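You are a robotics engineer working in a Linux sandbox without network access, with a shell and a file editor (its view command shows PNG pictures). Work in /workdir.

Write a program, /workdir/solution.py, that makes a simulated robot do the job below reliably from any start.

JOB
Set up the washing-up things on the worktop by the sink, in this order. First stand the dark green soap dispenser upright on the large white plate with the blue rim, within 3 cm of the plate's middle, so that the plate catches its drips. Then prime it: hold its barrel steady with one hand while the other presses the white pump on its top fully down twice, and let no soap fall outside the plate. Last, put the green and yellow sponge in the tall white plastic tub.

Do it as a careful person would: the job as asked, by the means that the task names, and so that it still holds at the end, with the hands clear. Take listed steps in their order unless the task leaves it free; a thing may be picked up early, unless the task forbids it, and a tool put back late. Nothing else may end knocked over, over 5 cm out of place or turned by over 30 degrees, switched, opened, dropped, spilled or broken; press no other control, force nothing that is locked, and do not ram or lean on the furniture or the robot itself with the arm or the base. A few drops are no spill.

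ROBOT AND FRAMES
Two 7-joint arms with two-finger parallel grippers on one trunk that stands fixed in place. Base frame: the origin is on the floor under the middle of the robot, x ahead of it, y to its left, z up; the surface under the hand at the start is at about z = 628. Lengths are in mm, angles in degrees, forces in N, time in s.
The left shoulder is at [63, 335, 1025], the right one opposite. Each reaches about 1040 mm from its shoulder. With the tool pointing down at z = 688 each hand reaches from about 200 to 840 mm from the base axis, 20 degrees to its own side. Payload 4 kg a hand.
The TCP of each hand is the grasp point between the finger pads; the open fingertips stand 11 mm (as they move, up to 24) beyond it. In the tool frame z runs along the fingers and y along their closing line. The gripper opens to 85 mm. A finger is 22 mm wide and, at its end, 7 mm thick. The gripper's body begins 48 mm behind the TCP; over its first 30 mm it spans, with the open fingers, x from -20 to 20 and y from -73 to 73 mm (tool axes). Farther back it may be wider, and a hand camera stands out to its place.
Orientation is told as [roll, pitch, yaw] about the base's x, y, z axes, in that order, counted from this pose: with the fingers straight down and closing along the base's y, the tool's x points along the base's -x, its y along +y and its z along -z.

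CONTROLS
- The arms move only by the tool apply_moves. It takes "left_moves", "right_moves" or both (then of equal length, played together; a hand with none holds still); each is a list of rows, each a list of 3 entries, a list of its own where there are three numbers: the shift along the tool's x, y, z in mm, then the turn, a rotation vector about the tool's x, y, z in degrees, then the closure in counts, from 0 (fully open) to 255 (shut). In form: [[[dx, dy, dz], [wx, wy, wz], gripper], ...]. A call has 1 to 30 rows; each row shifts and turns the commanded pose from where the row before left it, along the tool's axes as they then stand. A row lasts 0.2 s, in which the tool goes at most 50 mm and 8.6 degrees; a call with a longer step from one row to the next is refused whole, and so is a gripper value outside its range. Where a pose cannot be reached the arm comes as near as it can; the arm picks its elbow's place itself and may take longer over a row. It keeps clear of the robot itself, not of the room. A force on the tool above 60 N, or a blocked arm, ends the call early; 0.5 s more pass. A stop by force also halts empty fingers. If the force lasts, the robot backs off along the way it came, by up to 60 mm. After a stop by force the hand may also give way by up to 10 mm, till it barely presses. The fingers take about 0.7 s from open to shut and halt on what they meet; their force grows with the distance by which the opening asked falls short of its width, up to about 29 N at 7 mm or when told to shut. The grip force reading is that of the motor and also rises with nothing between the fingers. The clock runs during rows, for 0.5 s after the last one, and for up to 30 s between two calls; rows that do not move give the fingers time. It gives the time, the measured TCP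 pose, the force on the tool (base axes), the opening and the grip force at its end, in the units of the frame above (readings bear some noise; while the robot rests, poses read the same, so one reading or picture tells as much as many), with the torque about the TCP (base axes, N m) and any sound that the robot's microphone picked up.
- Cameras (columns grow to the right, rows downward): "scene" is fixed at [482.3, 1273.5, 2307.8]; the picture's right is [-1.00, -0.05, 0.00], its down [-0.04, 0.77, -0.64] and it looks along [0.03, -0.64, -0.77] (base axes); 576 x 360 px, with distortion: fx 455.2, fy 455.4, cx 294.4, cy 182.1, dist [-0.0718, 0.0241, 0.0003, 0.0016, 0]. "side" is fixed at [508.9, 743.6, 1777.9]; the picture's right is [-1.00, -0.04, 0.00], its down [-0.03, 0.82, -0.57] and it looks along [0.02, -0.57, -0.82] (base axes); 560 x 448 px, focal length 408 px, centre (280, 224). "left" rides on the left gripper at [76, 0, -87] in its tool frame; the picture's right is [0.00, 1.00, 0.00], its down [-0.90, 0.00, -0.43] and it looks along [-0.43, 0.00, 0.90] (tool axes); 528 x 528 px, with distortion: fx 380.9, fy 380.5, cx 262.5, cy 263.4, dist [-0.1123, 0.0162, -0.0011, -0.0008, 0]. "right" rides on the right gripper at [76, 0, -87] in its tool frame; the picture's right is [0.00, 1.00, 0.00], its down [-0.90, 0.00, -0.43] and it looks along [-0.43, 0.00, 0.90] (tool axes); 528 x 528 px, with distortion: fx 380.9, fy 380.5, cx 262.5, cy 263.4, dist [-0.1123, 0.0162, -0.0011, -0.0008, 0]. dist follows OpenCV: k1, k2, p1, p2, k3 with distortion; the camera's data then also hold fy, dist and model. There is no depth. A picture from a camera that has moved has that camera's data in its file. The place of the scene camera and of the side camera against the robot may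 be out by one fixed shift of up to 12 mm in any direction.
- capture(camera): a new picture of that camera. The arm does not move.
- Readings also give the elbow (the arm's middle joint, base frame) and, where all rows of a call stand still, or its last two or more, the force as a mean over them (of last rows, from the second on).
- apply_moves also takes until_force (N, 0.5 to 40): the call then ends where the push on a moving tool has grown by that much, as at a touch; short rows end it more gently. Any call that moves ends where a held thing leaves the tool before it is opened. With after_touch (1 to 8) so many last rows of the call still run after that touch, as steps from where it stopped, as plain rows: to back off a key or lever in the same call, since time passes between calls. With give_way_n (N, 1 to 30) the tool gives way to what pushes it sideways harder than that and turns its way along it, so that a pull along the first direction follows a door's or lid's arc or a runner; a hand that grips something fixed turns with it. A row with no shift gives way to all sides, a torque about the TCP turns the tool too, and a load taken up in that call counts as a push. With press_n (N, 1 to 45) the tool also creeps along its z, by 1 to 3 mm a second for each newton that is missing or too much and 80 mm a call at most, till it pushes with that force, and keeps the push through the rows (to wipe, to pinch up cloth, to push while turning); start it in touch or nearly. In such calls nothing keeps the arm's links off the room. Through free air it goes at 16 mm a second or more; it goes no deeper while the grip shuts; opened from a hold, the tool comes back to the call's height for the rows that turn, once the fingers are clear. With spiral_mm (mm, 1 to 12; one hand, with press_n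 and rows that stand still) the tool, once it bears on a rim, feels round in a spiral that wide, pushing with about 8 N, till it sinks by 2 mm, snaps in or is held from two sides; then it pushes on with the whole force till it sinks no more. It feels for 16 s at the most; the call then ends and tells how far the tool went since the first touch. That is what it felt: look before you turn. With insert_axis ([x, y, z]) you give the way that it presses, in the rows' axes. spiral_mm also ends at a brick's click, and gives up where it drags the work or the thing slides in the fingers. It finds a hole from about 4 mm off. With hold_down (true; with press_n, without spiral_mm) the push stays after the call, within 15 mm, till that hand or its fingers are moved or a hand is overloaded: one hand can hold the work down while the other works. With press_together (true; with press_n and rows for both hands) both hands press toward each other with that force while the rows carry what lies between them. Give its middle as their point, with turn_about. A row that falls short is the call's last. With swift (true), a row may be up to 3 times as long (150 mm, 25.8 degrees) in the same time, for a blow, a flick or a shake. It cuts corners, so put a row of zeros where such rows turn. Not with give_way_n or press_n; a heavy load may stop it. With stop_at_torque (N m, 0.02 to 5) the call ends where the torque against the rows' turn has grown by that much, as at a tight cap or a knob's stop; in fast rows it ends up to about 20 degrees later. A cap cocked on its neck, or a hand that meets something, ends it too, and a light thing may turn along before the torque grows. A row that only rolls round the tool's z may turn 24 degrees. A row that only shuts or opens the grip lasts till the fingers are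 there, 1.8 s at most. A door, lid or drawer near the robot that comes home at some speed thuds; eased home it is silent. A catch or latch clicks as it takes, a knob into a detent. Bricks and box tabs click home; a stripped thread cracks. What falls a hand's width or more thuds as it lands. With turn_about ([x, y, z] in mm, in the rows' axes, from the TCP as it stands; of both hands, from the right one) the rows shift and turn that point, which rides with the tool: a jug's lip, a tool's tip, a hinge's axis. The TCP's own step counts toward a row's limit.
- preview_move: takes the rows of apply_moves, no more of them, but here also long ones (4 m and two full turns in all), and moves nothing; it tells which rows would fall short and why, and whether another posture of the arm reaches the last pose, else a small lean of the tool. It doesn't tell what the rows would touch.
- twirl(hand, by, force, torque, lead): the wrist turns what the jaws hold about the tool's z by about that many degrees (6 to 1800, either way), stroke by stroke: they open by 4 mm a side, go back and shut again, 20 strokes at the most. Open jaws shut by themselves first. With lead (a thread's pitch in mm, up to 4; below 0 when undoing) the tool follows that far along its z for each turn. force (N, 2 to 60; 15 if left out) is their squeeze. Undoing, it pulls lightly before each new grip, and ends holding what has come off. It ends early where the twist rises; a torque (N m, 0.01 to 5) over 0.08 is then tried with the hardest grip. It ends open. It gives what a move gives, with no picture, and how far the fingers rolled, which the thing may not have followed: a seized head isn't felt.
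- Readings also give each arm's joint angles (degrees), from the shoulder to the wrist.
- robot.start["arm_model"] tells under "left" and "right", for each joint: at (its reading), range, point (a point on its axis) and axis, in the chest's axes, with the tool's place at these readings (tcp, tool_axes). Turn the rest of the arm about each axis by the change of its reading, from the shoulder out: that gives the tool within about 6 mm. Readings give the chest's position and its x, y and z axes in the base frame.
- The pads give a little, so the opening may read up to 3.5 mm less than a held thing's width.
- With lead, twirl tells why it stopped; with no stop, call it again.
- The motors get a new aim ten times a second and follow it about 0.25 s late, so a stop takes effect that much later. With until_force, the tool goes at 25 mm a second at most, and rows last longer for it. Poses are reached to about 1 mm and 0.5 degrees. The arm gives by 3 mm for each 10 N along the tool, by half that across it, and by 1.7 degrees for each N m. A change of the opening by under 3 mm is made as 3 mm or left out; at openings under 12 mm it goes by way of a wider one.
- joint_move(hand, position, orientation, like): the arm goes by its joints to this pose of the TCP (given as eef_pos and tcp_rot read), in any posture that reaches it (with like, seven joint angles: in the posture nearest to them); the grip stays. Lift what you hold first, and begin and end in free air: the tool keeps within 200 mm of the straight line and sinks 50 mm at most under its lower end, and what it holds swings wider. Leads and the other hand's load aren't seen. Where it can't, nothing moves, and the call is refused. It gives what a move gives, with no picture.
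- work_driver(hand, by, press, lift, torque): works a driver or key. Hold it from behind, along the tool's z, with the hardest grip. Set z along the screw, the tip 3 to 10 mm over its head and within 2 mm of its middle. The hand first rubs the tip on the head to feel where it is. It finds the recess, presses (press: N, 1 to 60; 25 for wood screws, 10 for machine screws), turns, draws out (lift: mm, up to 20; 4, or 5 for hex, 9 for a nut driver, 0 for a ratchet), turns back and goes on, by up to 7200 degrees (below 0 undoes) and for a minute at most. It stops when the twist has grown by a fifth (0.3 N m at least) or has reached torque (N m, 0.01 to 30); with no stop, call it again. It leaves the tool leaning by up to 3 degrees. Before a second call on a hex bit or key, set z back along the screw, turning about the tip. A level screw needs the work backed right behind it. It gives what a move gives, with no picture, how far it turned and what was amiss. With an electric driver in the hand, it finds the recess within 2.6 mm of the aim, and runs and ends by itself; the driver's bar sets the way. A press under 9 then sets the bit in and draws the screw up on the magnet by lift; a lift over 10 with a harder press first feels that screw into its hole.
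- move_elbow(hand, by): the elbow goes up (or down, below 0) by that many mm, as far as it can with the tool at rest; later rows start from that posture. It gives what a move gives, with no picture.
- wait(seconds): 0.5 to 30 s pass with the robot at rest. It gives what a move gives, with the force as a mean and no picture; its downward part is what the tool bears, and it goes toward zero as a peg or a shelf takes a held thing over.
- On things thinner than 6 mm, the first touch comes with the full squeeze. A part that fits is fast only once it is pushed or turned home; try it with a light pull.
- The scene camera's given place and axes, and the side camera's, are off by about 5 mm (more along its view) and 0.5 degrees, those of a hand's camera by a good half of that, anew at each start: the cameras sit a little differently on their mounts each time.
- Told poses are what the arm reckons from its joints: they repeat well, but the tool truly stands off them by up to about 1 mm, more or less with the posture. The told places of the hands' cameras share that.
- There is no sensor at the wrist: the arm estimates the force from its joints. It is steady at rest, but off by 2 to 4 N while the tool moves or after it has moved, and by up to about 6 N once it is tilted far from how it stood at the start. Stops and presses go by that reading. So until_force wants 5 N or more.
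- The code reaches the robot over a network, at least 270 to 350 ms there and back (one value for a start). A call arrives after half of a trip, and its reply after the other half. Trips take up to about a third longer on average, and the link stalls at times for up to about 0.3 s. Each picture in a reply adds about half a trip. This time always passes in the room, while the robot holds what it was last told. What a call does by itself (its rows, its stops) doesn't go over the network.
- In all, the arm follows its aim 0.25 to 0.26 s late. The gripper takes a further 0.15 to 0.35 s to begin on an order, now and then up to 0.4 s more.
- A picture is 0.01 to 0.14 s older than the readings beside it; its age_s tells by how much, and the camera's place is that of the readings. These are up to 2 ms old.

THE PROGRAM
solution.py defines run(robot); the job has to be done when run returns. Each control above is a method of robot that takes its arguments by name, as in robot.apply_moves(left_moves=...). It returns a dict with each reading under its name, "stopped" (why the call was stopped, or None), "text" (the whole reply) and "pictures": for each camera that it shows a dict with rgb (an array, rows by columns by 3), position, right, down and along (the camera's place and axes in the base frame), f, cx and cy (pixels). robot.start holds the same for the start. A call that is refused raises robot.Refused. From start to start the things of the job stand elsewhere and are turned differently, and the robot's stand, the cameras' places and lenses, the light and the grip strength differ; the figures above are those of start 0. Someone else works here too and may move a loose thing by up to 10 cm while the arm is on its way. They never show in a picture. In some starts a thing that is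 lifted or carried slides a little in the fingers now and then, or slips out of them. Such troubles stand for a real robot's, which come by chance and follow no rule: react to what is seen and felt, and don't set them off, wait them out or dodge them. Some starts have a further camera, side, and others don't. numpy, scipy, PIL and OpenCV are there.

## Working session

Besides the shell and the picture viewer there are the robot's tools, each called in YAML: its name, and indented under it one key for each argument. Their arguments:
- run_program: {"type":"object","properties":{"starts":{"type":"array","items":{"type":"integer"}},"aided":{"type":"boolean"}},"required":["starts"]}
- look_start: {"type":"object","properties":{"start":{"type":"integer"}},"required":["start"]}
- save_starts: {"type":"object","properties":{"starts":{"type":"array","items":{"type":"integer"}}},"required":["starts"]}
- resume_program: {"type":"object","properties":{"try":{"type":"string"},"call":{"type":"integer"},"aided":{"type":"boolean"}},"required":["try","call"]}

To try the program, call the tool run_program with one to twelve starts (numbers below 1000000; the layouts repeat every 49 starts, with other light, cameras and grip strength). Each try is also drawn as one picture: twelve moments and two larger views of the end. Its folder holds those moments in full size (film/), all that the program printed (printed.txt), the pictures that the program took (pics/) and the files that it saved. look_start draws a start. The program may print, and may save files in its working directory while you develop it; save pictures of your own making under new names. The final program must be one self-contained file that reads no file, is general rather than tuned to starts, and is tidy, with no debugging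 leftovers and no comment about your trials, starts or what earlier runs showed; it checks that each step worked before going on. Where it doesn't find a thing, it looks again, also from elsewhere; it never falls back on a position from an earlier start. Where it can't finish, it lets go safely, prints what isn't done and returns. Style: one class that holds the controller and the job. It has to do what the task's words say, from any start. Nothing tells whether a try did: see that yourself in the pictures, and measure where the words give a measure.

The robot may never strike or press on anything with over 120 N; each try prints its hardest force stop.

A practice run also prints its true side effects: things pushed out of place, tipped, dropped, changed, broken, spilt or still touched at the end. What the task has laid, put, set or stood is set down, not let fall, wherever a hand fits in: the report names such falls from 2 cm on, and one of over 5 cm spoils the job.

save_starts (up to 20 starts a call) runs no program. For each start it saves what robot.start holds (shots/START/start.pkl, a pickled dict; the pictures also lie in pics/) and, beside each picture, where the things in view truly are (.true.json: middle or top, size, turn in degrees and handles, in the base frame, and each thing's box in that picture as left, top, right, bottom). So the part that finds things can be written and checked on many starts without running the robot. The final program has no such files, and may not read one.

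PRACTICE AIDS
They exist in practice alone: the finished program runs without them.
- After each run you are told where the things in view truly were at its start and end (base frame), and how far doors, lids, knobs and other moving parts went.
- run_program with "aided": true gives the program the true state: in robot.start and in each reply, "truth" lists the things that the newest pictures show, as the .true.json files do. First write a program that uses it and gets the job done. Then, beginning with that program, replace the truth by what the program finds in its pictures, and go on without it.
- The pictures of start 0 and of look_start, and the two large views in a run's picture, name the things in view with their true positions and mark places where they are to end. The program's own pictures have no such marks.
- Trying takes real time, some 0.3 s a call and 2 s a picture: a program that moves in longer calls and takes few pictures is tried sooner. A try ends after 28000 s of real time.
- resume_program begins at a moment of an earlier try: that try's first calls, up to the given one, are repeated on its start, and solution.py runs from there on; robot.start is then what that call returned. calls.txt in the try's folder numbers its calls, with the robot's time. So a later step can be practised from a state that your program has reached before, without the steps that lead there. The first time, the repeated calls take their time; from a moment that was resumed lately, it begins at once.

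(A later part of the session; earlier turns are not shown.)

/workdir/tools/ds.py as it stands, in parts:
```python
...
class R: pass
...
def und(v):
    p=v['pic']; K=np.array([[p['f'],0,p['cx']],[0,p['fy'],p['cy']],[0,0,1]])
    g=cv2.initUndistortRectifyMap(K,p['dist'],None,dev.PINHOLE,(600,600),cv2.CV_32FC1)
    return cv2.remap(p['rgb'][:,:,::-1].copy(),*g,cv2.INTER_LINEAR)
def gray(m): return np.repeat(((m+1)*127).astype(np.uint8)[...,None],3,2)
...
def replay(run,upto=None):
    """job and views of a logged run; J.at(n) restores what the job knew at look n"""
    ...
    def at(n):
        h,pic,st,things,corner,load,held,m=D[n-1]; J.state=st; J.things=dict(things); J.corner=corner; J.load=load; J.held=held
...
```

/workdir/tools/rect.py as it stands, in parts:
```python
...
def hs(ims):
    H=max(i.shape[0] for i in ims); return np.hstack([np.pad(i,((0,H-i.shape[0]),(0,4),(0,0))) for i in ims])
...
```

```bash
cd /workdir; cat src/50_job.py; cat tools/dbg.py tools/build.sh tools/off.py
```

```text
    # ------------------------------------------------------------------ looking around

    def survey(self):
        """Finds the worktop's corner and everything that stands on the worktop."""
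        views = [self.view(hand, self.robot.start["pictures"][hand]) for hand in HANDS] if self.state is self.robot.start else []
        for y in (130, -30, 290):
            self.go_to("left", np.array([[430.0, y, WORKTOP + 380, 0, 28]]), 0)
            views.append(self.look("left"))
            if self.find_corner(views):
                break
        else:
            raise Setback("the worktop's edges were not found")
        for hand, pose in LOOKOUTS:
            rise = np.array([0, 20, 40.0])
            self.go_to(hand, self.shifted(np.tile(np.add(pose, (*self.corner, WORKTOP, 0, 0)), (3, 1)), -rise, 0, rise), rise)
            views.append(self.look(hand))
        self.find_corner(views)
        for name in ("plate", "dispenser", "tub", "sponge", "glass", "bowl"):
            self.find(name, views)
        self.find_clutter(views)

    def look_at(self, hand, point, slant=15.0, distance=330.0, heading=None):
        """A view of a point, from about this far and this far off the vertical."""
        if heading is None:
            heading = np.degrees(np.arctan2(*(point - self.arms[hand]["point"][1])[1::-1]))
        turn, tilt, farther = self.choices(range(-90, 91, 15), (0, 12, -12, 25), (0, -40, 40, 90))
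        poses = np.stack([*np.broadcast_arrays(*point, heading + turn), slant + tilt + 15], -1)
        axes, (ahead, down) = self.axes(poses), (np.sin(np.radians(slant + tilt)), np.cos(np.radians(slant + tilt)))
        poses = self.shifted(poses, -(distance + farther) * ahead, 0, (distance + farther) * down)
        poses[:, :3] -= axes @ (76, 0, -87)
        self.go_to(hand, poses, 0.4 * np.abs(turn) + np.abs(tilt) + 0.4 * np.abs(farther))
        return self.look(hand)

    def locate(self, name, hand, **how):
        """Finds a thing afresh: where it was last seen, and failing that anywhere by the sink."""
        if name in self.things:
            point = self.things[name]["place"] + (0, 0, 60 * (name in ("dispenser", "tub")))
            if self.find(name, [self.look_at(hand, point, **how)]):
                return
        views = []
        for hand, spot, slant in SEARCH:
            try:
                if self.load[hand] is None:
                    views.append(self.look_at(hand, np.add((*spot, 50), (*self.corner, WORKTOP)), slant, 380))
            except Setback:
                continue
            if self.find(name, views):
                return
        raise Setback(f"the {name} was not found")

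    def still_there(self, name, view):
        """Measures a thing's place again in a close view and tells whether it is about where it was."""
        before = self.things[name]
        return self.find(name, [view]) and np.linalg.norm(self.things[name]["place"] - before["place"]) < 12

    def take_hold(self, hand, name, width):
        """Shuts the fingers on a thing and checks by the opening that they have it."""
        if not width[0] < self.set_gap(hand, 0) < width[1]:
            raise Setback(f"the {hand} hand missed the {name}")
        (place, axes), balls = self.tool(hand), self.balls_of(name)
        self.load[hand] = self.placed(balls, -place @ axes, axes.T)
        self.held[hand] = name, self.gap(hand), (self.things[name]["place"] - place) @ axes, axes.T @ self.things[name]["axes"]

    def check_hold(self, hand):
        name, gap = self.held[hand][:2]
        if self.gap(hand) < gap - 10:
            raise Setback(f"the {name} slipped out of the {hand} hand")

    def let_go(self, hand, gap=OPEN):
        """Opens the fingers and notes where that leaves what they held."""
        if self.load[hand] is not None:
            (name, _, offset, turn), (place, axes) = self.held[hand], self.tool(hand)
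            self.things[name] = {"place": place + axes @ offset, "axes": axes @ turn}
            self.load[hand] = None
        self.set_gap(hand, gap)

    # ------------------------------------------------------------------ the dispenser

    def nozzle(self):
        return np.degrees(np.arctan2(*self.things["dispenser"]["axes"][1::-1, 0]))

    def barrel_grip(self, foot, grip, room, cost_of, short=(0,)):
        """The best way for the right hand in from the side to a barrel: poses, first posture and cost."""
        heading, back = self.choices(np.arange(-90, 121, 5), short)
        poses = self.shifted(np.stack(np.broadcast_arrays(*foot[:2], foot[2] + grip[1], heading, grip[0]), -1), -2 - back)
        corners = np.stack([self.shifted(poses, -STAND_OFF), poses, self.shifted(poses, up=12)], 1)
        return self.choose("right", corners, self.hand_balls(OPEN), room, cost_of(heading) + grip[2] + 3 * back, 12, 2, 15)

    def pump_room(self):
        """The right hand's obstacles, with only the pump left of the dispenser."""
        room = self.obstacles("right", without=["dispenser"])
        room["posts"] += self.posts_of("dispenser")[2:]
        return room

    def on_plate_grip(self, grip, nozzle_ahead):
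        """The best side grip at the plate's middle, for a nozzle so far to the left of the hand's heading."""
        room = self.obstacles("right", without=["dispenser"])
        room["arm"] = room["arm"][:0]
        return self.barrel_grip(self.ground(*self.things["plate"]["place"][:2]), grip, room,
                                lambda heading: 0.2 * np.abs(heading - 40), (0, 6, 12, 18, 23))

    def grip_barrel(self, way, posture):
        """Takes the right hand to the start of a way in, aims it afresh and shuts it on the barrel."""
        self.set_gap("right", OPEN)
        self.travel("right", posture)
        before = self.things["dispenser"]
        if not self.still_there("dispenser", self.look("right")):
            raise Setback("the dispenser is no longer where it was")
        shift = self.things["dispenser"]["place"] - before["place"]
        self.things["dispenser"]["axes"] = before["axes"]
        way = way[:2] + (*shift[:2], 0, 0, 0)
        self.slide("right", self.shifted(way[0], 10), way[1], pace=10)
        self.take_hold("right", "dispenser", (68, 79))

    def watch_plate(self):
        """Looks down on the plate with the left hand and tells whether the dispenser stands in its middle."""
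        view = self.look_at("left", self.things["plate"]["place"] + (0, 0, 60), 10, 380)
        if not (self.find("plate", [view]) and self.find("dispenser", [view])):
            return False
        return np.linalg.norm((self.things["dispenser"]["place"] - self.things["plate"]["place"])[:2]) < 27

    def stand_dispenser(self):
        """Carries the dispenser to the middle of the plate and sets it down."""
        if self.fetched or "dispenser" not in self.things:
            self.locate("dispenser", "right", slant=52, distance=320)
        self.fetched = True
        self.locate("plate", "left", slant=10, distance=440)
        plans = []
        for grip in BARREL_GRIPS:
            way, posture, cost = self.barrel_grip(self.things["dispenser"]["place"], grip, self.pump_room(),
                                                  lambda heading: 0.3 * np.abs(heading - 15))
            plans.append((cost + self.on_plate_grip(grip, 0)[2], grip, way, posture))
        cost, grip, way, posture = min(plans, key=lambda plan: plan[0])
        if cost == np.inf:
            raise Setback("no way to grip the dispenser")
        self.grip_barrel(way, posture)
        self.slide("right", self.shifted(self.pose("right"), up=14), pace=6)
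        for _ in range(4):
            self.check_hold("right")
            way, _, cost = self.on_plate_grip(grip, 0)
            if cost == np.inf:
                raise Setback("the plate is out of the right hand's reach")
            self.carry("right", "dispenser", self.shifted(way[1], up=PLATE_HEIGHT - PLATE_FLOOR + 22))
            if self.still_there("plate", self.look("left")):
                break
        else:
            raise Setback("the plate was not found under the dispenser")
        self.check_hold("right")
        way = self.on_plate_grip(grip, 0)[0]
        self.slide("right", self.shifted(way[1], up=PLATE_HEIGHT - PLATE_FLOOR + 10), pace=8)
        if not self.slide("right", self.shifted(way[1], up=-8), pace=2.5, until_force=6):
            raise Setback("the dispenser did not touch the plate")
        self.let_go("right")
        self.slide("right", self.shifted(self.pose("right"), -STAND_OFF, 0, 2), pace=12)
        if not self.watch_plate():
            raise Setback("the dispenser does not stand in the plate's middle")

    def holding_grip(self, cost_of):
        foot, room = self.things["dispenser"]["place"], self.pump_room()
        room["arm"] = room["arm"][:0]
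        return min((self.barrel_grip(foot, grip, room, cost_of, (0, 4)) for grip in BARREL_GRIPS[:3]), key=lambda plan: plan[2])

    def turn_dispenser(self, wanted):
        """Takes the dispenser by its head with the left hand and turns its nozzle toward a heading."""
        head, owed = self.things["dispenser"]["place"] + (0, 0, HEAD[1][1]), self.wrap(wanted - self.nozzle())
        askew, lean, turn = self.choices(np.add.outer((0, 180), (-24, 0, 24)).ravel(), (0, 15, 30),
                                         np.add.outer((0, -360 * np.sign(owed)), np.arange(-90, 91, 15)).ravel() + owed)
        poses = np.stack(np.broadcast_arrays(*head, self.wrap(self.nozzle() + askew), lean), -1)
        poses[:, :3] -= self.axes(poses)[..., 2] * 14 + (0, 0, 5)
        corners = np.stack([self.shifted(poses, up=45), poses, self.shifted(poses, up=5, turn=turn),
                            self.shifted(poses, up=45, turn=turn)], 1)
        left = np.abs(self.wrap(owed - turn))
        cost = np.where((left < abs(owed) - 10) & (np.abs(turn) < 200), 1.5 * np.maximum(left - 15, 0), np.inf)
        cost += 0.2 * np.abs(turn) + 0.5 * lean + 0.4 * np.abs(self.wrap(2 * askew))
        way, posture, cost = self.choose("left", corners, self.hand_balls(55), self.obstacles("left", without=["dispenser"]), cost, 15, 4)
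        if cost == np.inf:
            raise Setback("no way to turn the dispenser")
        self.travel("left", posture)
        self.set_gap("left", 55)
        self.slide("left", way[1], pace=8)
        self.take_hold("left", "dispenser", (24, 33))
        self.slide("left", self.shifted(way[1], up=5), pace=2)
        self.slide("left", way[2])
        self.slide("left", self.shifted(way[2], up=-4.5), pace=2)
        self.let_go("left", 55)
        self.slide("left", way[3], pace=10)
        self.set_gap("left", OPEN)

    def press_pump(self):
        """One stroke of the pump, down to its stop and up again, from 15 mm over it."""
        top, rest = self.tool("left")[0][2] - 15, self.state["left_wrist_force"][2]
        self.nudge("left", -15 - STROKE + 2, 2.5)
        sunk = 15 + STROKE - 2
        for _ in range(10):
            force, travel = self.state["left_wrist_force"][2] - rest, top - self.tool("left")[0][2]
            print("pump", sunk - 15, round(travel, 1), round(force, 1))
            if force > 42:
                break
            self.nudge("left", -3, 3)
            sunk += 3
        self.nudge("left", sunk, 5)
        self.call("wait", seconds=1.5)
        if force < 42 or travel < STROKE:
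            raise Setback("the pump did not go down to its stop")
        self.strokes += 1

    def prime(self):
        """Holds the barrel with the right hand, the nozzle pointing away from it, and pumps twice with the left."""
        for _ in range(5):
            def misfit(heading):
                return np.maximum(np.abs(self.wrap(heading - self.nozzle())) - 45, 0)

            way, posture, cost = self.holding_grip(lambda heading: 0.2 * np.abs(heading - 40) + np.minimum(2 * misfit(heading), 60))
            if cost == np.inf:
                raise Setback("no way to hold the barrel")
            if misfit(way[1, 3]) <= 15:
                break
            self.turn_dispenser(way[1, 3])
            if not self.watch_plate():
                raise Setback("the dispenser does not stand in the plate's middle")
        else:
            raise Setback("the nozzle could not be turned away from the holding hand")
        self.grip_barrel(way, posture)
        self.set_gap("left", 0)
        heading, lean = self.choices(np.arange(-180, 180, 15), (0, 10, 20, 30))
        poses = np.stack(np.broadcast_arrays(*self.things["dispenser"]["place"] + (0, 0, HEAD[1][1]), heading, lean), -1)
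        poses[:, :3] -= (self.axes(poses) @ np.stack([-8 * np.minimum(lean / 10, 1), 0 * lean, 0 * lean + self.fingertip(0)], -1)[..., None])[..., 0]
        room = self.obstacles("left", without=["dispenser"])
        room["arm"] = room["arm"][np.linalg.norm(room["arm"][:, :2] - self.things["dispenser"]["place"][:2], axis=1) > 66]
        corners = np.stack([self.shifted(poses, up=45), self.shifted(poses, up=-STROKE - 8)], 1)
        way, posture, cost = self.choose("left", corners, self.hand_balls(0), room, 1.5 * lean + 0.1 * np.abs(heading), 20, 3)
        if cost == np.inf:
            raise Setback("no way to reach the pump")
        self.travel("left", posture)
        self.slide("left", self.shifted(way[0], up=-30), pace=8)
        while self.strokes < 2:
            self.check_hold("right")
            self.press_pump()
        self.call("wait", seconds=2)
        self.slide("left", way[0], pace=10)
        self.let_go("right")
        self.slide("right", self.shifted(self.pose("right"), -STAND_OFF), pace=12)
        self.set_gap("left", OPEN)
        if not self.watch_plate():
            raise Setback("the dispenser does not stand in the plate's middle")

    # ------------------------------------------------------------------ the sponge

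    def grip_sponge(self, way, posture, opening):
        """Takes the left hand to the start of a way in, aims it afresh and shuts it on the sponge."""
        self.set_gap("left", opening)
        self.travel("left", posture)
        before = self.things["sponge"]
        if not self.still_there("sponge", self.look("left")):
            raise Setback("the sponge is no longer where it was")
        way = way[:2] + (*(self.things["sponge"]["place"] - before["place"])[:2], 0, 0, 0)
        self.slide("left", way[0] + 0.2 * (way[1] - way[0]), way[1], pace=10)
        self.take_hold("left", "sponge", (4, opening - 12))

    def stand_sponge(self):
        """Stands the lying sponge on its end, so that it can be taken by its thin side."""
        sponge = self.things["sponge"]
        across = SPONGE[1 + (abs(sponge["axes"][2, 1]) > 0.5)]
        about, lean, along = self.choices((0, 180), (-30, -20, -10, 0, 45), (0, 12, 24))
        heading = self.wrap(np.degrees(np.arctan2(*sponge["axes"][1::-1, 0])) + about)
        dip = self.fingertip(across - 8) * np.cos(np.radians(lean)) + 9 * np.abs(np.sin(np.radians(lean)))
        poses = np.stack(np.broadcast_arrays(*sponge["place"][:2], sponge["place"][2] - 11 + dip, heading, lean), -1)
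        tip = np.where(lean > 0, -90, 90)
        poses = self.shifted(poses, along * np.sign(tip) - 8 * np.sin(np.radians(lean)))
        corners = np.stack([self.shifted(poses, up=75), poses], 1)
        room = self.obstacles("left", without=["sponge"])
        floorless = {**room, "boxes": room["boxes"][1:]}
        cost = 0.5 * np.abs(lean + 20) + np.abs(along - 12) + 0.1 * np.abs(heading + 20) + 3 * np.maximum(lean - along + 15, 0) * (lean <= 0)
        way, posture, cost = self.choose("left", corners, self.hand_balls(across + 20), floorless, cost, 10, 0)
        if cost == np.inf:
            raise Setback("no way to grip the sponge")
        self.grip_sponge(way, posture, across + 20)
        self.slide("left", self.shifted(self.pose("left"), up=30), pace=8)
        self.check_hold("left")
        lean = way[1, 4] + (-90 if way[1, 4] > 0 else 90)
        x, y, heading = self.choices(*(self.corner[axis] + np.arange(70, 480, 35) for axis in (0, 1)), np.arange(-120, 91, 15))
        poses = np.stack(np.broadcast_arrays(x, y, WORKTOP + SPONGE[0] / 2, heading, lean), -1)
        column = np.stack(np.broadcast_arrays(x, y, WORKTOP + np.array([[30], [100], [170]]), 35), -1)
        free = self.clearance(np.swapaxes(column, 0, 1), {**floorless, "arm": room["arm"][:0]})
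        poses[:, :3] -= self.axes(poses) @ self.held["left"][2]
        cost = (0.15 * np.linalg.norm(poses[:, :2] - way[1, :2], axis=1) + 0.15 * np.abs(heading - way[1, 3])
                + 2 * np.maximum(50 - free, 0))
        keep = np.argsort(cost)[:900]
        poses, away = poses[keep], self.axes(poses[keep])[..., 2]
        corners = np.stack([self.shifted(poses, up=25), poses, self.shifted(poses, -70 * np.sign(lean), 0, 35)], 1)
        way, _, cost = self.choose("left", corners, self.hand_balls(across + 15), room, cost[keep], 15, 4)
        if cost == np.inf:
            raise Setback("no free place to stand the sponge")
        self.carry("left", "sponge", way[0])
        self.check_hold("left")
        self.slide("left", way[1], pace=2.5, until_force=6)
        self.let_go("left", across + 15)
        self.slide("left", way[2], pace=10)
        self.set_gap("left", OPEN)

    def tub_entry(self, lean, reach):
        """The best way down into the tub for the upright sponge, held at this lean, its foot reach under the TCP."""
        tub = self.things["tub"]["place"]
        heading, tilt, short, ahead = self.choices(np.arange(-165, 166, 15), (0, 15, 30), (0, 6, 12), (0, 6))
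        corners = []
        for height, share in ((TUB[1][1] + 14, 1), (TUB[1][1] - 50, 0.45), (TUB_FLOOR + short, 0)):
            angle = np.radians(tilt * share * np.sign(lean + 1))
            foot = np.stack(np.broadcast_arrays(*tub[:2], tub[2] + height, heading, lean + np.degrees(angle)), -1)
            corners.append(self.shifted(foot, ahead * np.sign(lean) + (14 - reach) * np.sin(angle), 0,
                                        reach * np.cos(angle) + 30 * np.abs(np.sin(angle))))
        room = self.obstacles("left", without=["sponge"])
        top = np.array([(side * 22, 0, 0, 10) for side in (-1, 1)]) @ np.diag([1.0, 1, 1, 1])
        shape = np.concatenate([self.hand_balls(SPONGE[2] + 3), self.placed(top, np.zeros(3), self.axes(np.array([0, 0, 0, 0, lean])).T)])
        return self.choose("left", np.stack(corners, 1), shape, room, tilt + 3 * short + ahead + 0.1 * np.abs(heading), 4, 0, 8)

    def put_sponge_in_tub(self):
        """Takes the standing sponge by its thin side and lowers it to the tub's floor."""
        sponge, plans = self.things["sponge"], []
        room, reach = self.obstacles("left", without=["sponge"]), SPONGE[0] - 8
        for lean in (0, 12, 24, 32, -20):
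            heading = self.wrap(np.degrees(np.arctan2(*sponge["axes"][1::-1, 1])) + np.array([0, 180]))
            poses = np.stack(np.broadcast_arrays(*sponge["place"][:2], WORKTOP + reach, heading, lean), -1)
            corners = np.stack([self.shifted(poses, up=70), poses], 1)
            way, posture, cost = self.choose("left", corners, self.hand_balls(60), room, 0.5 * abs(lean), 15, 3)
            plans.append((cost + self.tub_entry(lean, reach)[2], lean, way, posture))
        cost, lean, way, posture = min(plans, key=lambda plan: plan[0])
        if cost == np.inf:
            raise Setback("no way to take the sponge into the tub")
        self.grip_sponge(way, posture, 60)
        self.slide("left", self.shifted(self.pose("left"), up=25), pace=8)
        for _ in range(4):
            self.check_hold("left")
            way, _, cost = self.tub_entry(lean, reach)
            if cost == np.inf:
                raise Setback("no way into the tub")
            self.carry("left", "sponge", way[0])
            if self.still_there("tub", self.look("left")):
                break
        else:
            raise Setback("the tub was not found under the sponge")
        self.check_hold("left")
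        self.slide("left", *way[:2], pace=8)
        self.slide("left", way[2], pace=4, until_force=7)
        self.let_go("left", SPONGE[2] + 6)
        self.slide("left", way[1], way[0], pace=10)

    def stow_sponge(self):
        self.go_to("right", np.array([[330, self.corner[1] - 150, 1100, 0, 50], [330, -335, 1150, 0, 40.0]]), np.array([0, 30]))
        self.locate("tub", "left", slant=35, distance=380)
        for _ in range(4):
            self.locate("sponge", "left")
            if abs(self.things["sponge"]["axes"][2, 0]) > 0.9:
                break
            self.stand_sponge()
        self.put_sponge_in_tub()
        self.set_gap("left", OPEN)
        self.look_at("left", self.things["tub"]["place"] + (0, 0, 100), 15, 280)

    def run(self):
        self.survey()
        self.stand_dispenser()
        self.prime()
        self.stow_sponge()


class Logged(WashingUp):
    def __init__(self, robot):
        super().__init__(robot)
        self.trace = open("trace.txt", "w")
        self.n = 0
        np.set_printoptions(precision=1, suppress=True, linewidth=200)

    def say(self, *a):
        print(*a, file=self.trace, flush=True)

    def call(self, control, **arguments):
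        import sys
        stopped = super().call(control, **arguments)
        hand = arguments.get("hand") or ("right" if "right_moves" in arguments else "left")
        f = sys._getframe(1); names = []
        while f and len(names) < 3:
            names.append(f.f_code.co_name); f = f.f_back
        d = self.state
        self.say(d["time"], "/".join(names[::-1]), hand[0], self.pose(hand), "F", d[hand + "_wrist_force"], "g", d[hand + "_finger_gap"],
                 d[hand + "_grip_force"], "q", np.round(self.joints(hand)).astype(int), stopped or "",
                 " ".join(l for l in d["text"].splitlines() if "sound" in l.lower() or "heard" in l.lower()))
        return stopped

    def view(self, hand, picture):
        import pickle
        self.n += 1
        pickle.dump((hand, picture, {k: v for k, v in self.state.items() if k != "pictures"}, self.things, self.corner, self.load, self.held,
                     {h: MOUNTS[self.mount_score[h].argmax()] for h in HANDS}), open(f"look{self.n:02d}.pkl", "wb"))
        self.say("look", self.n, hand)
        return super().view(hand, picture)

    def find(self, name, views):
        found = super().find(name, views)
        t = self.things.get(name, {})
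        self.say("  find", name, found, t.get("place"), round(t.get("score", 0), 2),
                 (round(np.degrees(np.arctan2(*t["axes"][1::-1, 0]))), t["axes"][2]) if "axes" in t else "")
        return found


def run(robot):
    job = Logged(robot)
    try:
        job.run()
    except Setback as e:
        import traceback
        print("SETBACK", e, "/".join(f.name for f in traceback.extract_tb(e.__traceback__)[1:]))
#!/bin/bash
cd /workdir; cat src/*.py $1 > ${2:-solution.py}
"""offline check of the planning on the true layouts"""
import sys,os,time,traceback; sys.path[:0]=['/workdir/tools','/workdir/out']
import numpy as np; np.set_printoptions(precision=0,suppress=True,linewidth=150)
from scipy.spatial.transform import Rotation
from fake import Fake; from lay import layout; import dev, pickle
def world(s):
    T=layout(s); limes=[t for k,t in T.items() if isinstance(k,tuple)]
    lime=max((t['centre'] for t in limes),key=lambda c:c[0])
    corner=np.array(lime[:2])-(170,245)+(1.5,4)
    if 'sink tap spout' in T: corner=np.array(T['sink tap spout']['pivot'][:2])-(499,-421)
    W={}
    for n,k in (('plate','dinner plate'),('tub','white tub'),('glass','tall glass')):
        if k in T: W[n]={'place':np.array([*T[k]['centre'][:2],810.])}
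    W['bowl']={'place':np.array([*(corner+(516,-235)),814.])}
    d=T['dish soap dispenser']; W['dispenser']={'place':np.array([*d['centre'][:2],814.]),'axes':Rotation.from_euler('z',d['yaw']-90,degrees=True).as_matrix()}
    c=np.array(T['sponge']['corners']); e=max((c[1]-c[0],c[2]-c[1]),key=np.linalg.norm)
    W['sponge']={'place':np.array([*T['sponge']['centre'][:2],826.]),'axes':Rotation.from_euler('z',np.arctan2(e[1],e[0])).as_matrix()}
    cl=[(*(corner+p),r,810,850) for p,r in (((169,241),23),((119,181),23),((107,510),27),((102,554),26),((99,606),26))]
    return corner,W,cl
class Off(dev.WashingUp):
    log=None
    def look(s,hand): return None
    def view(s,h,p): return None
    def find_corner(s,v): s.corner=s.W[0]; return True
    def find_clutter(s,v): s.clutter=s.W[2]
    def find(s,name,v):
        if name not in s.things and name in s.W[1]: s.things[name]=s.W[1][name]
        if name in ('sponge','dispenser'):
            t=dict(s.things[name]); s.things[name]=t
        return name in s.things
    def set_gap(s,h,g):
        r=super().set_gap(h,g)
        if g==0 and s.want: s.robot.s[h+'_finger_gap']=s.want; s.robot.hold[h]=s.want; s.want=None; return s.gap(h)
        s.robot.hold[h]=0; s.robot.s[h+'_finger_gap']=g; return g
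    want=None
    def take_hold(s,h,n,w):
        s.want=(w[0]+w[1])/2 if n!='sponge' else w[1]-18; super().take_hold(h,n,w); s.log.append(f'{n[:3]}{s.pose(h)[3:]}')
    def let_go(s,h,g=85.): s.log.append(f'>{s.pose(h)[2:] if s.held[h][0]=="sponge" else s.pose(h)[3:]}'); super().let_go(h,g)
    def slide(s,h,*c,**k):
        if 'until_force' in k and h=='right': c=[s.shifted(c[0],up=8)]
        super().slide(h,*c,**k); return 'until_force' in k
    def press_pump(s): s.strokes+=1; s.log.append(f'P{s.pose("left")[3:]}' if s.strokes==1 else '')
    def carry(s,h,n,g):
        super().carry(h,n,g)
if __name__=='__main__':
  for k in (list(map(int,sys.argv[1:])) or range(49)):
    r=Fake(k); J=Off(r); r.job=J; J.W=world(k); J.log=[]; t=time.time()
    try: J.survey(); J.stand_dispenser(); J.prime(); J.stow_sponge(); res='ok'
    except dev.Setback as e: res='FAIL '+str(e)+' @'+'/'.join(f.name for f in traceback.extract_tb(e.__traceback__)[1:4])
    print(k,res,r.n,f'{time.time()-t:.0f}s',' '.join(J.log).replace('.','').replace('  ',' ').replace('[ ','['),flush=True)
```

```bash
cd /workdir; cat tools/ds.py tools/fake.py tools/lay.py tools/mp.py tools/v5.py; ls runs/008_start2; ls shots/2 shots/2/pics
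```

```text
import sys,pickle,cv2,numpy as np,time
sys.path[:0]=['/workdir/tools','/workdir/out']
from rect import hs,vs
import dev
np.set_printoptions(precision=1,suppress=True,linewidth=170)
STARTS=(5,46,31,37,21,1,9,32,23,67,89,124)
class R: pass
def load(s,run='007'):
    L=pickle.load(open(f'/workdir/runs/{run}_start{s}/log.pkl','rb'))
    r=R(); r.start=L[0][2]; J=dev.WashingUp(r); V=[]; T={}
    for h,pic,st,tr in L:
        J.state=st; v=J.view(h,pic); v['pic']=pic; V.append(v)
        for t in tr or []: T.setdefault(t['name'],t)
    return J,V,T
def und(v):
    p=v['pic']; K=np.array([[p['f'],0,p['cx']],[0,p['fy'],p['cy']],[0,0,1]])
    g=cv2.initUndistortRectifyMap(K,p['dist'],None,dev.PINHOLE,(600,600),cv2.CV_32FC1)
    return cv2.remap(p['rgb'][:,:,::-1].copy(),*g,cv2.INTER_LINEAR)
def gray(m): return np.repeat(((m+1)*127).astype(np.uint8)[...,None],3,2)
import glob
def replay(run,upto=None):
    """job and views of a logged run; J.at(n) restores what the job knew at look n"""
    fs=sorted(glob.glob(f'/workdir/runs/{run}/look*.pkl'))[:upto]; D=[pickle.load(open(f,'rb')) for f in fs]
    r=R(); r.start=D[0][2]; J=dev.WashingUp(r); V={}
    def at(n):
        h,pic,st,things,corner,load,held,m=D[n-1]; J.state=st; J.things=dict(things); J.corner=corner; J.load=load; J.held=held
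    for n,d in enumerate(D,1):
        at(n); V[n]=J.view(d[0],d[1]); V[n]['pic']=d[1]
    J.at=at
    return J,V
def overlay(J,v,parts,sc=1,g=.65,base=None):
    im=und(v) if base is None else gray(v[base]); im=cv2.resize(im,None,fx=sc,fy=sc,interpolation=cv2.INTER_CUBIC)
    if base is None: im=(255*(im/255.)**g).astype(np.uint8)
    for pts,c in parts:
        cv2.polylines(im,[cv2.convexHull((((J.project(v,pts)+.5)*sc-.5)*8).round().astype(np.int32))],True,(0,200,255),1,cv2.LINE_AA,3)
    return im
from scipy.spatial.transform import Rotation
def disp(x,y,z,yaw): return {'place':np.array([x,y,z],float),'axes':Rotation.from_euler('z',yaw-90,degrees=True).as_matrix()}
import pickle,numpy as np
from scipy.spatial.transform import Rotation
class Fake:
    """kinematic stand-in for the robot, for checking plans offline"""
    class Refused(Exception): pass
    def __init__(s,start):
        s.start=pickle.load(open(f'/workdir/shots/{start}/start.pkl','rb')); s.s=dict(s.start); s.job=None; s.n=0; s.hold={'left':0,'right':0}; s.s['stopped']=None
    def setq(s,h,q):
        p,R=s.job.forward(s.job.arms[h],np.array(q))[:2]
        s.s=dict(s.s); s.s[h+'_joint angles']=list(q); s.s[h+'_eef_pos']=list(p)
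        s.s[h+'_tcp_rot']=list(Rotation.from_matrix(R@np.diag([-1.,1,-1])).as_euler('xyz',degrees=True))
    def joint_move(s,hand,position,orientation,like): s.n+=1; s.setq(hand,like); return s.s
    def capture(s,camera): return {'pictures':s.start['pictures']}
    def wait(s,seconds): return s.s
    def apply_moves(s,left_moves=None,right_moves=None,**kw):
        s.n+=1
        h='left' if left_moves else 'right'; q=np.array(s.s[h+'_joint angles']); J=s.job
        p,R=J.forward(J.arms[h],q)[:2]; lim=J.arms[h]['range']
        for d,w,g in left_moves or right_moves:
            assert np.linalg.norm(d)<=50 and np.linalg.norm(w)<=8.6,(d,w)
            p=p+R@d; R=R@Rotation.from_rotvec(w,degrees=True).as_matrix()
            pose=np.array([*p,np.degrees(np.arctan2(R[0,1],-R[1,1])),np.degrees(np.arctan2(R[2,0],-R[2,2]))])
            q=np.clip(J.settle(h,q,pose,4)[0],lim[:,0],lim[:,1])
        s.setq(h,q); s.s[h+'_finger_gap']=max(s.hold[h],float(np.interp(g,(0,100,180,255),(85,52,24.8,0))))
        return s.s
import pickle,json,glob,numpy as np
def layout(s):
    T={}
    for k in (s,s+49):
        for f in glob.glob(f'/workdir/shots/{k}/pics/*.true.json'):
            for t in json.load(open(f))['things']: T.setdefault((t['name'],tuple(t['centre'])) if t['name']=='muddy lime' else t['name'],t)
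    return T
if __name__=='__main__':
    for s in range(49):
        T=layout(s); miss=[n for n in('dinner plate','white tub','tall glass','dish soap dispenser','sponge','sink tap spout','rice bowl') if n not in T]
        p=T['dinner plate']['centre']; d=np.hypot(p[0]-60,p[1]+335)
        if miss or d>960: print(s,miss,p,round(d))
import sys,cv2,numpy as np,os
out=sys.argv[1]; cols=int(sys.argv[2]); sc=float(sys.argv[3]); ims=[]
for f in sys.argv[4:]:
    im=cv2.imread(f); im=cv2.resize(im,None,fx=sc,fy=sc,interpolation=cv2.INTER_AREA if sc<1 else cv2.INTER_CUBIC)
    cv2.putText(im,os.path.basename(f)[:-4],(5,18),0,0.55,(0,255,255),2); ims.append(im)
H=max(i.shape[0] for i in ims);W=max(i.shape[1] for i in ims)
rows=(len(ims)+cols-1)//cols
M=np.zeros((rows*H,cols*W,3),np.uint8)
for k,i in enumerate(ims):
    M[k//cols*H:k//cols*H+i.shape[0],k%cols*W:k%cols*W+i.shape[1]]=i
cv2.imwrite(out,M)
from ds import *
def second(J,V):
    # best rival of the glass
    J2=dev.WashingUp.__new__(dev.WashingUp); J2.__dict__=dict(J.__dict__); J2.things=dict(J.things)
    W=[J.masked(v,J.over_wood(v)) for v in J.blank(V,J.things)]
    sd=J.seeds(W,'glass',J.corner+np.array(dev.WORK_AREA),850,41)
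    return J.fit(W,lambda x,y:J.parts('glass',{'place':np.array([x,y,810.])}),sd,(10,10))
for s,t in ((2,(783,-209)),(5,(838,-295)),(21,(832,-96))):
    J,V=replay(f'008_start{s}'); J.at(8); W=[V[k] for k in range(1,8)]
    print(J.find('glass',W),J.things['glass'],second(J,W))
    J.find('dispenser',W); print(J.things['dispenser']['place'][:2]-t,J.things['dispenser']['score'])
    J.find('dispenser',[V[9]]); print(J.things['dispenser']['place'][:2]-t,J.things['dispenser']['score'])
    if s==2:
        J.at(11); print(J.find('plate',[V[11]]),J.things['plate'],J.find('dispenser',[V[11]]),J.things['dispenser'])
        cv2.imwrite('out/a.png',hs([overlay(J,V[11],J.parts('dispenser',J.things['dispenser'])+J.parts('plate',J.things['plate']),base=b) for b in (None,'china','bottle')]))
for s in STARTS:
    J,V,T=load(s); J.find_corner(V)
    for n in ('plate','dispenser','tub','sponge','glass'): J.find(n,V)
    print(s,round(second(J,V)[0],2),end='; ')
calls.txt
film
film.png
look01.pkl
look02.pkl
look03.pkl
look04.pkl
look05.pkl
look06.pkl
look07.pkl
look08.pkl
look09.pkl
look10.pkl
look11.pkl
pics
printed.txt
solution.py
trace.txt
shots/2:
pics
start.pkl

shots/2/pics:
000_left.json
000_left.png
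000_left.true.json
000_right.json
000_right.png
000_right.true.json
000_scene.json
000_scene.png
000_scene.true.json
000_side.json
000_side.png
000_side.true.json
```

View /workdir/start0/pics/000_side.png

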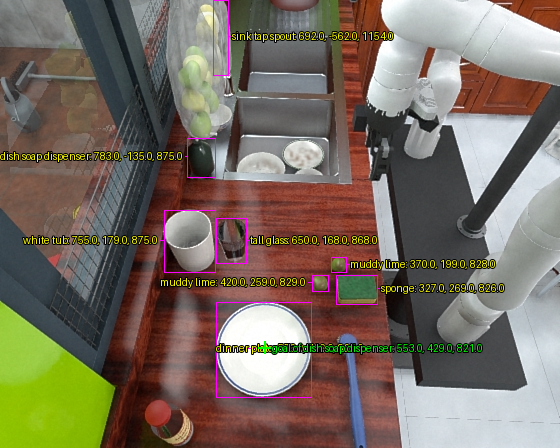

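```bash
cd /workdir; tools/build.sh "" out/dev.py; cat runs/008_start2/trace.txt | cut -c1-220; cd tools; python - <<'E'
from ds import *
J,V=replay('008_start2'); J.at(11)
v=V[11]; im=und(v); 
cv2.imwrite('/workdir/out/a.png',hs([cv2.resize(im[130:430,150:450],None,fx=2.5,fy=2.5,interpolation=cv2.INTER_CUBIC),cv2.resize(gray(v['white'])[130:430,150:450],None,fx=2.5,fy=2.5)]))
E
```

```text
look 1 left
look 2 right
4.5 survey/go_to/travel l [ 419.8  181.3 1158.9 -119.8   -7.2] F [1.5, -1.8, 0.0] g 85.2 0.0 q [  9   6 -22  80  10  87  89]  
9.0 survey/go_to/travel l [ 426.9  156.5 1171.2  -58.8    6.7] F [1.0, -0.2, -0.8] g 85.2 0.1 q [ 16   3 -21  84  15  80  22]  
13.3 survey/go_to/travel l [ 430.1  130.2 1190.1   -0.1   27.8] F [0.9, 0.0, 0.2] g 85.2 0.0 q [ 40  -2  -1  88  18  72 -43]  
look 3 left
17.7 survey/go_to/travel l [ 422.7  362.2 1190.1   -0.1   27.9] F [1.4, -1.2, 0.1] g 85.2 0.0 q [ -6 -13   2  98  -4  68   9]  
look 4 left
21.8 survey/go_to/travel l [ 476.   316.  1130.2   10.7   35.1] F [1.5, -0.1, 0.1] g 85.2 0.0 q [ 17  -7   0 108  27  53 -38]  
25.2 survey/go_to/travel l [ 492.9  141.7 1099.7    0.1   50.1] F [2.6, -0.2, -0.2] g 85.2 0.0 q [ 31   0 -12 118  60  38 -85]  
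look 5 left
29.4 survey/go_to/travel r [ 425.2 -606.9 1106.9 -120.5    7.4] F [-0.5, 0.1, 0.2] g 85.2 0.1 q [-27   4   7  95   7  59 -91]  
32.8 survey/go_to/travel r [ 544.8 -516.1 1092.8  -58.9   37.6] F [-1.4, -0.1, -0.8] g 85.2 0.1 q [-22   1  -2 118   6  11 -57]  
36.4 survey/go_to/travel r [ 552.4 -358.1 1039.2   -0.    64.1] F [-0.9, 0.1, 2.1] g 85.2 0.0 q [ -5   7   3 142  14 -33  -8]  
look 6 right
40.8 survey/go_to/travel r [ 543.2 -137.7 1040.1    9.9   64.3] F [-1.4, -0.8, 0.2] g 85.2 0.1 q [ 34  11  -1 136 -40 -36  24]  
look 7 right
  find plate True [479.9 199.4 810. ] 0.95 
  find tub True [685.7 220.7 810. ] 0.9 
  find glass True [232.4  51.3 810. ] 0.35 
  find bowl True [ 768.5 -330.   814. ] 0.81 
  find dispenser True [ 783.6 -209.   814. ] 0.72 (87, array([0., 0., 1.]))
  find sponge True [290.  118.5 826. ] 0.87 (91, array([0., 0., 1.]))
46.2 look_at/go_to/travel l [ 446.3  239.1 1108.    -0.1   35.6] F [1.7, -1.9, 0.2] g 85.2 0.1 q [ 28  -8  -3 114  31  50 -43]  
49.5 look_at/go_to/travel l [ 377.1  232.7 1132.4  -17.6   25.2] F [2.0, -1.4, 0.4] g 85.2 0.1 q [ 17 -16   1 109   0  62   1]  
look 8 left
  find plate True [479.7 200.1 810. ] 0.96 
51.7 stand_dispenser/grip_barrel/set_gap r [ 543.3 -138.2 1040.     9.8   64.2] F [-1.1, -0.2, -1.0] g 85.2 0.0 q [ 34  11  -1 136 -40 -36  24]  
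53.7 stand_dispenser/grip_barrel/travel r [537.6 -99.4 947.6  10.9  57. ] F [-1.1, 0.1, 1.1] g 85.2 0.1 q [ 39  25  -2 134 -45 -40  23]  
55.2 stand_dispenser/grip_barrel/travel r [ 599.1 -137.7  924.     3.5   59.8] F [-1.5, 0.7, -0.6] g 85.2 0.1 q [ 35  34   0 128 -46 -46  24]  
57.1 stand_dispenser/grip_barrel/travel r [ 709.4 -189.8  877.5  -14.8   69.9] F [-1.8, -0.9, 0.6] g 85.2 0.0 q [ 31  52   1 111 -51 -58  14]  
look 9 right
  find dispenser True [ 789.3 -211.2  814. ] 0.68 (95, array([0., 0., 1.]))
60.8 stand_dispenser/grip_barrel/slide r [ 787.2 -210.9  878.7  -15.2   69.9] F [-2.9, 0.4, 1.7] g 85.2 0.0 q [ 26  55   4  98 -50 -48  19]  
63.0 grip_barrel/take_hold/set_gap r [ 786.7 -210.6  878.8  -15.2   69.9] F [-3.1, 0.1, 1.9] g 72.8 43.8 q [ 26  55   4  98 -50 -48  19]  
64.4 run/stand_dispenser/slide r [ 784.4 -209.8  888.   -15.2   69.7] F [-4.7, 0.2, -8.9] g 72.8 44.4 q [ 26  54   4  99 -51 -48  20]  
71.7 stand_dispenser/carry/slide r [482.4 197.1 926.   74.8  70. ] F [-1.0, -2.5, -5.2] g 72.8 44.2 q [ 19  49 -24 111  44 -41  -3]  
look 10 left
  find plate True [479.9 199.7 810. ] 0.88 
73.8 run/stand_dispenser/slide r [479.4 198.6 910.8  75.3  70.1] F [-2.7, -1.4, -3.8] g 72.8 44.3 q [ 20  51 -23 110  44 -43  -1]  
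77.5 run/stand_dispenser/slide r [478.7 198.7 882.7  74.7  70.1] F [-1.2, -2.0, -1.4] g 72.8 43.9 q [ 21  54 -22 111  42 -46   2] stopped in row 15 (right hand): the force on the tool changed by as much as was asked; the
79.0 stand_dispenser/let_go/set_gap r [478.7 198.7 882.9  74.8  70.1] F [-1.2, -2.1, 0.0] g 84.8 0.0 q [ 21  54 -22 111  42 -46   2]  
81.3 run/stand_dispenser/slide r [459.2 125.6 884.9  74.5  70.1] F [-2.7, -2.4, 0.1] g 84.8 0.1 q [ 13  52 -21 122  46 -52   5]  
82.4 look_at/go_to/travel l [ 387.   230.  1132.9  -17.6   25.1] F [1.1, -1.5, 0.5] g 85.2 0.1 q [ 17 -14   1 108   0  61   1]  
look 11 left
  find plate False [479.9 199.7 810. ] 0.88 
```

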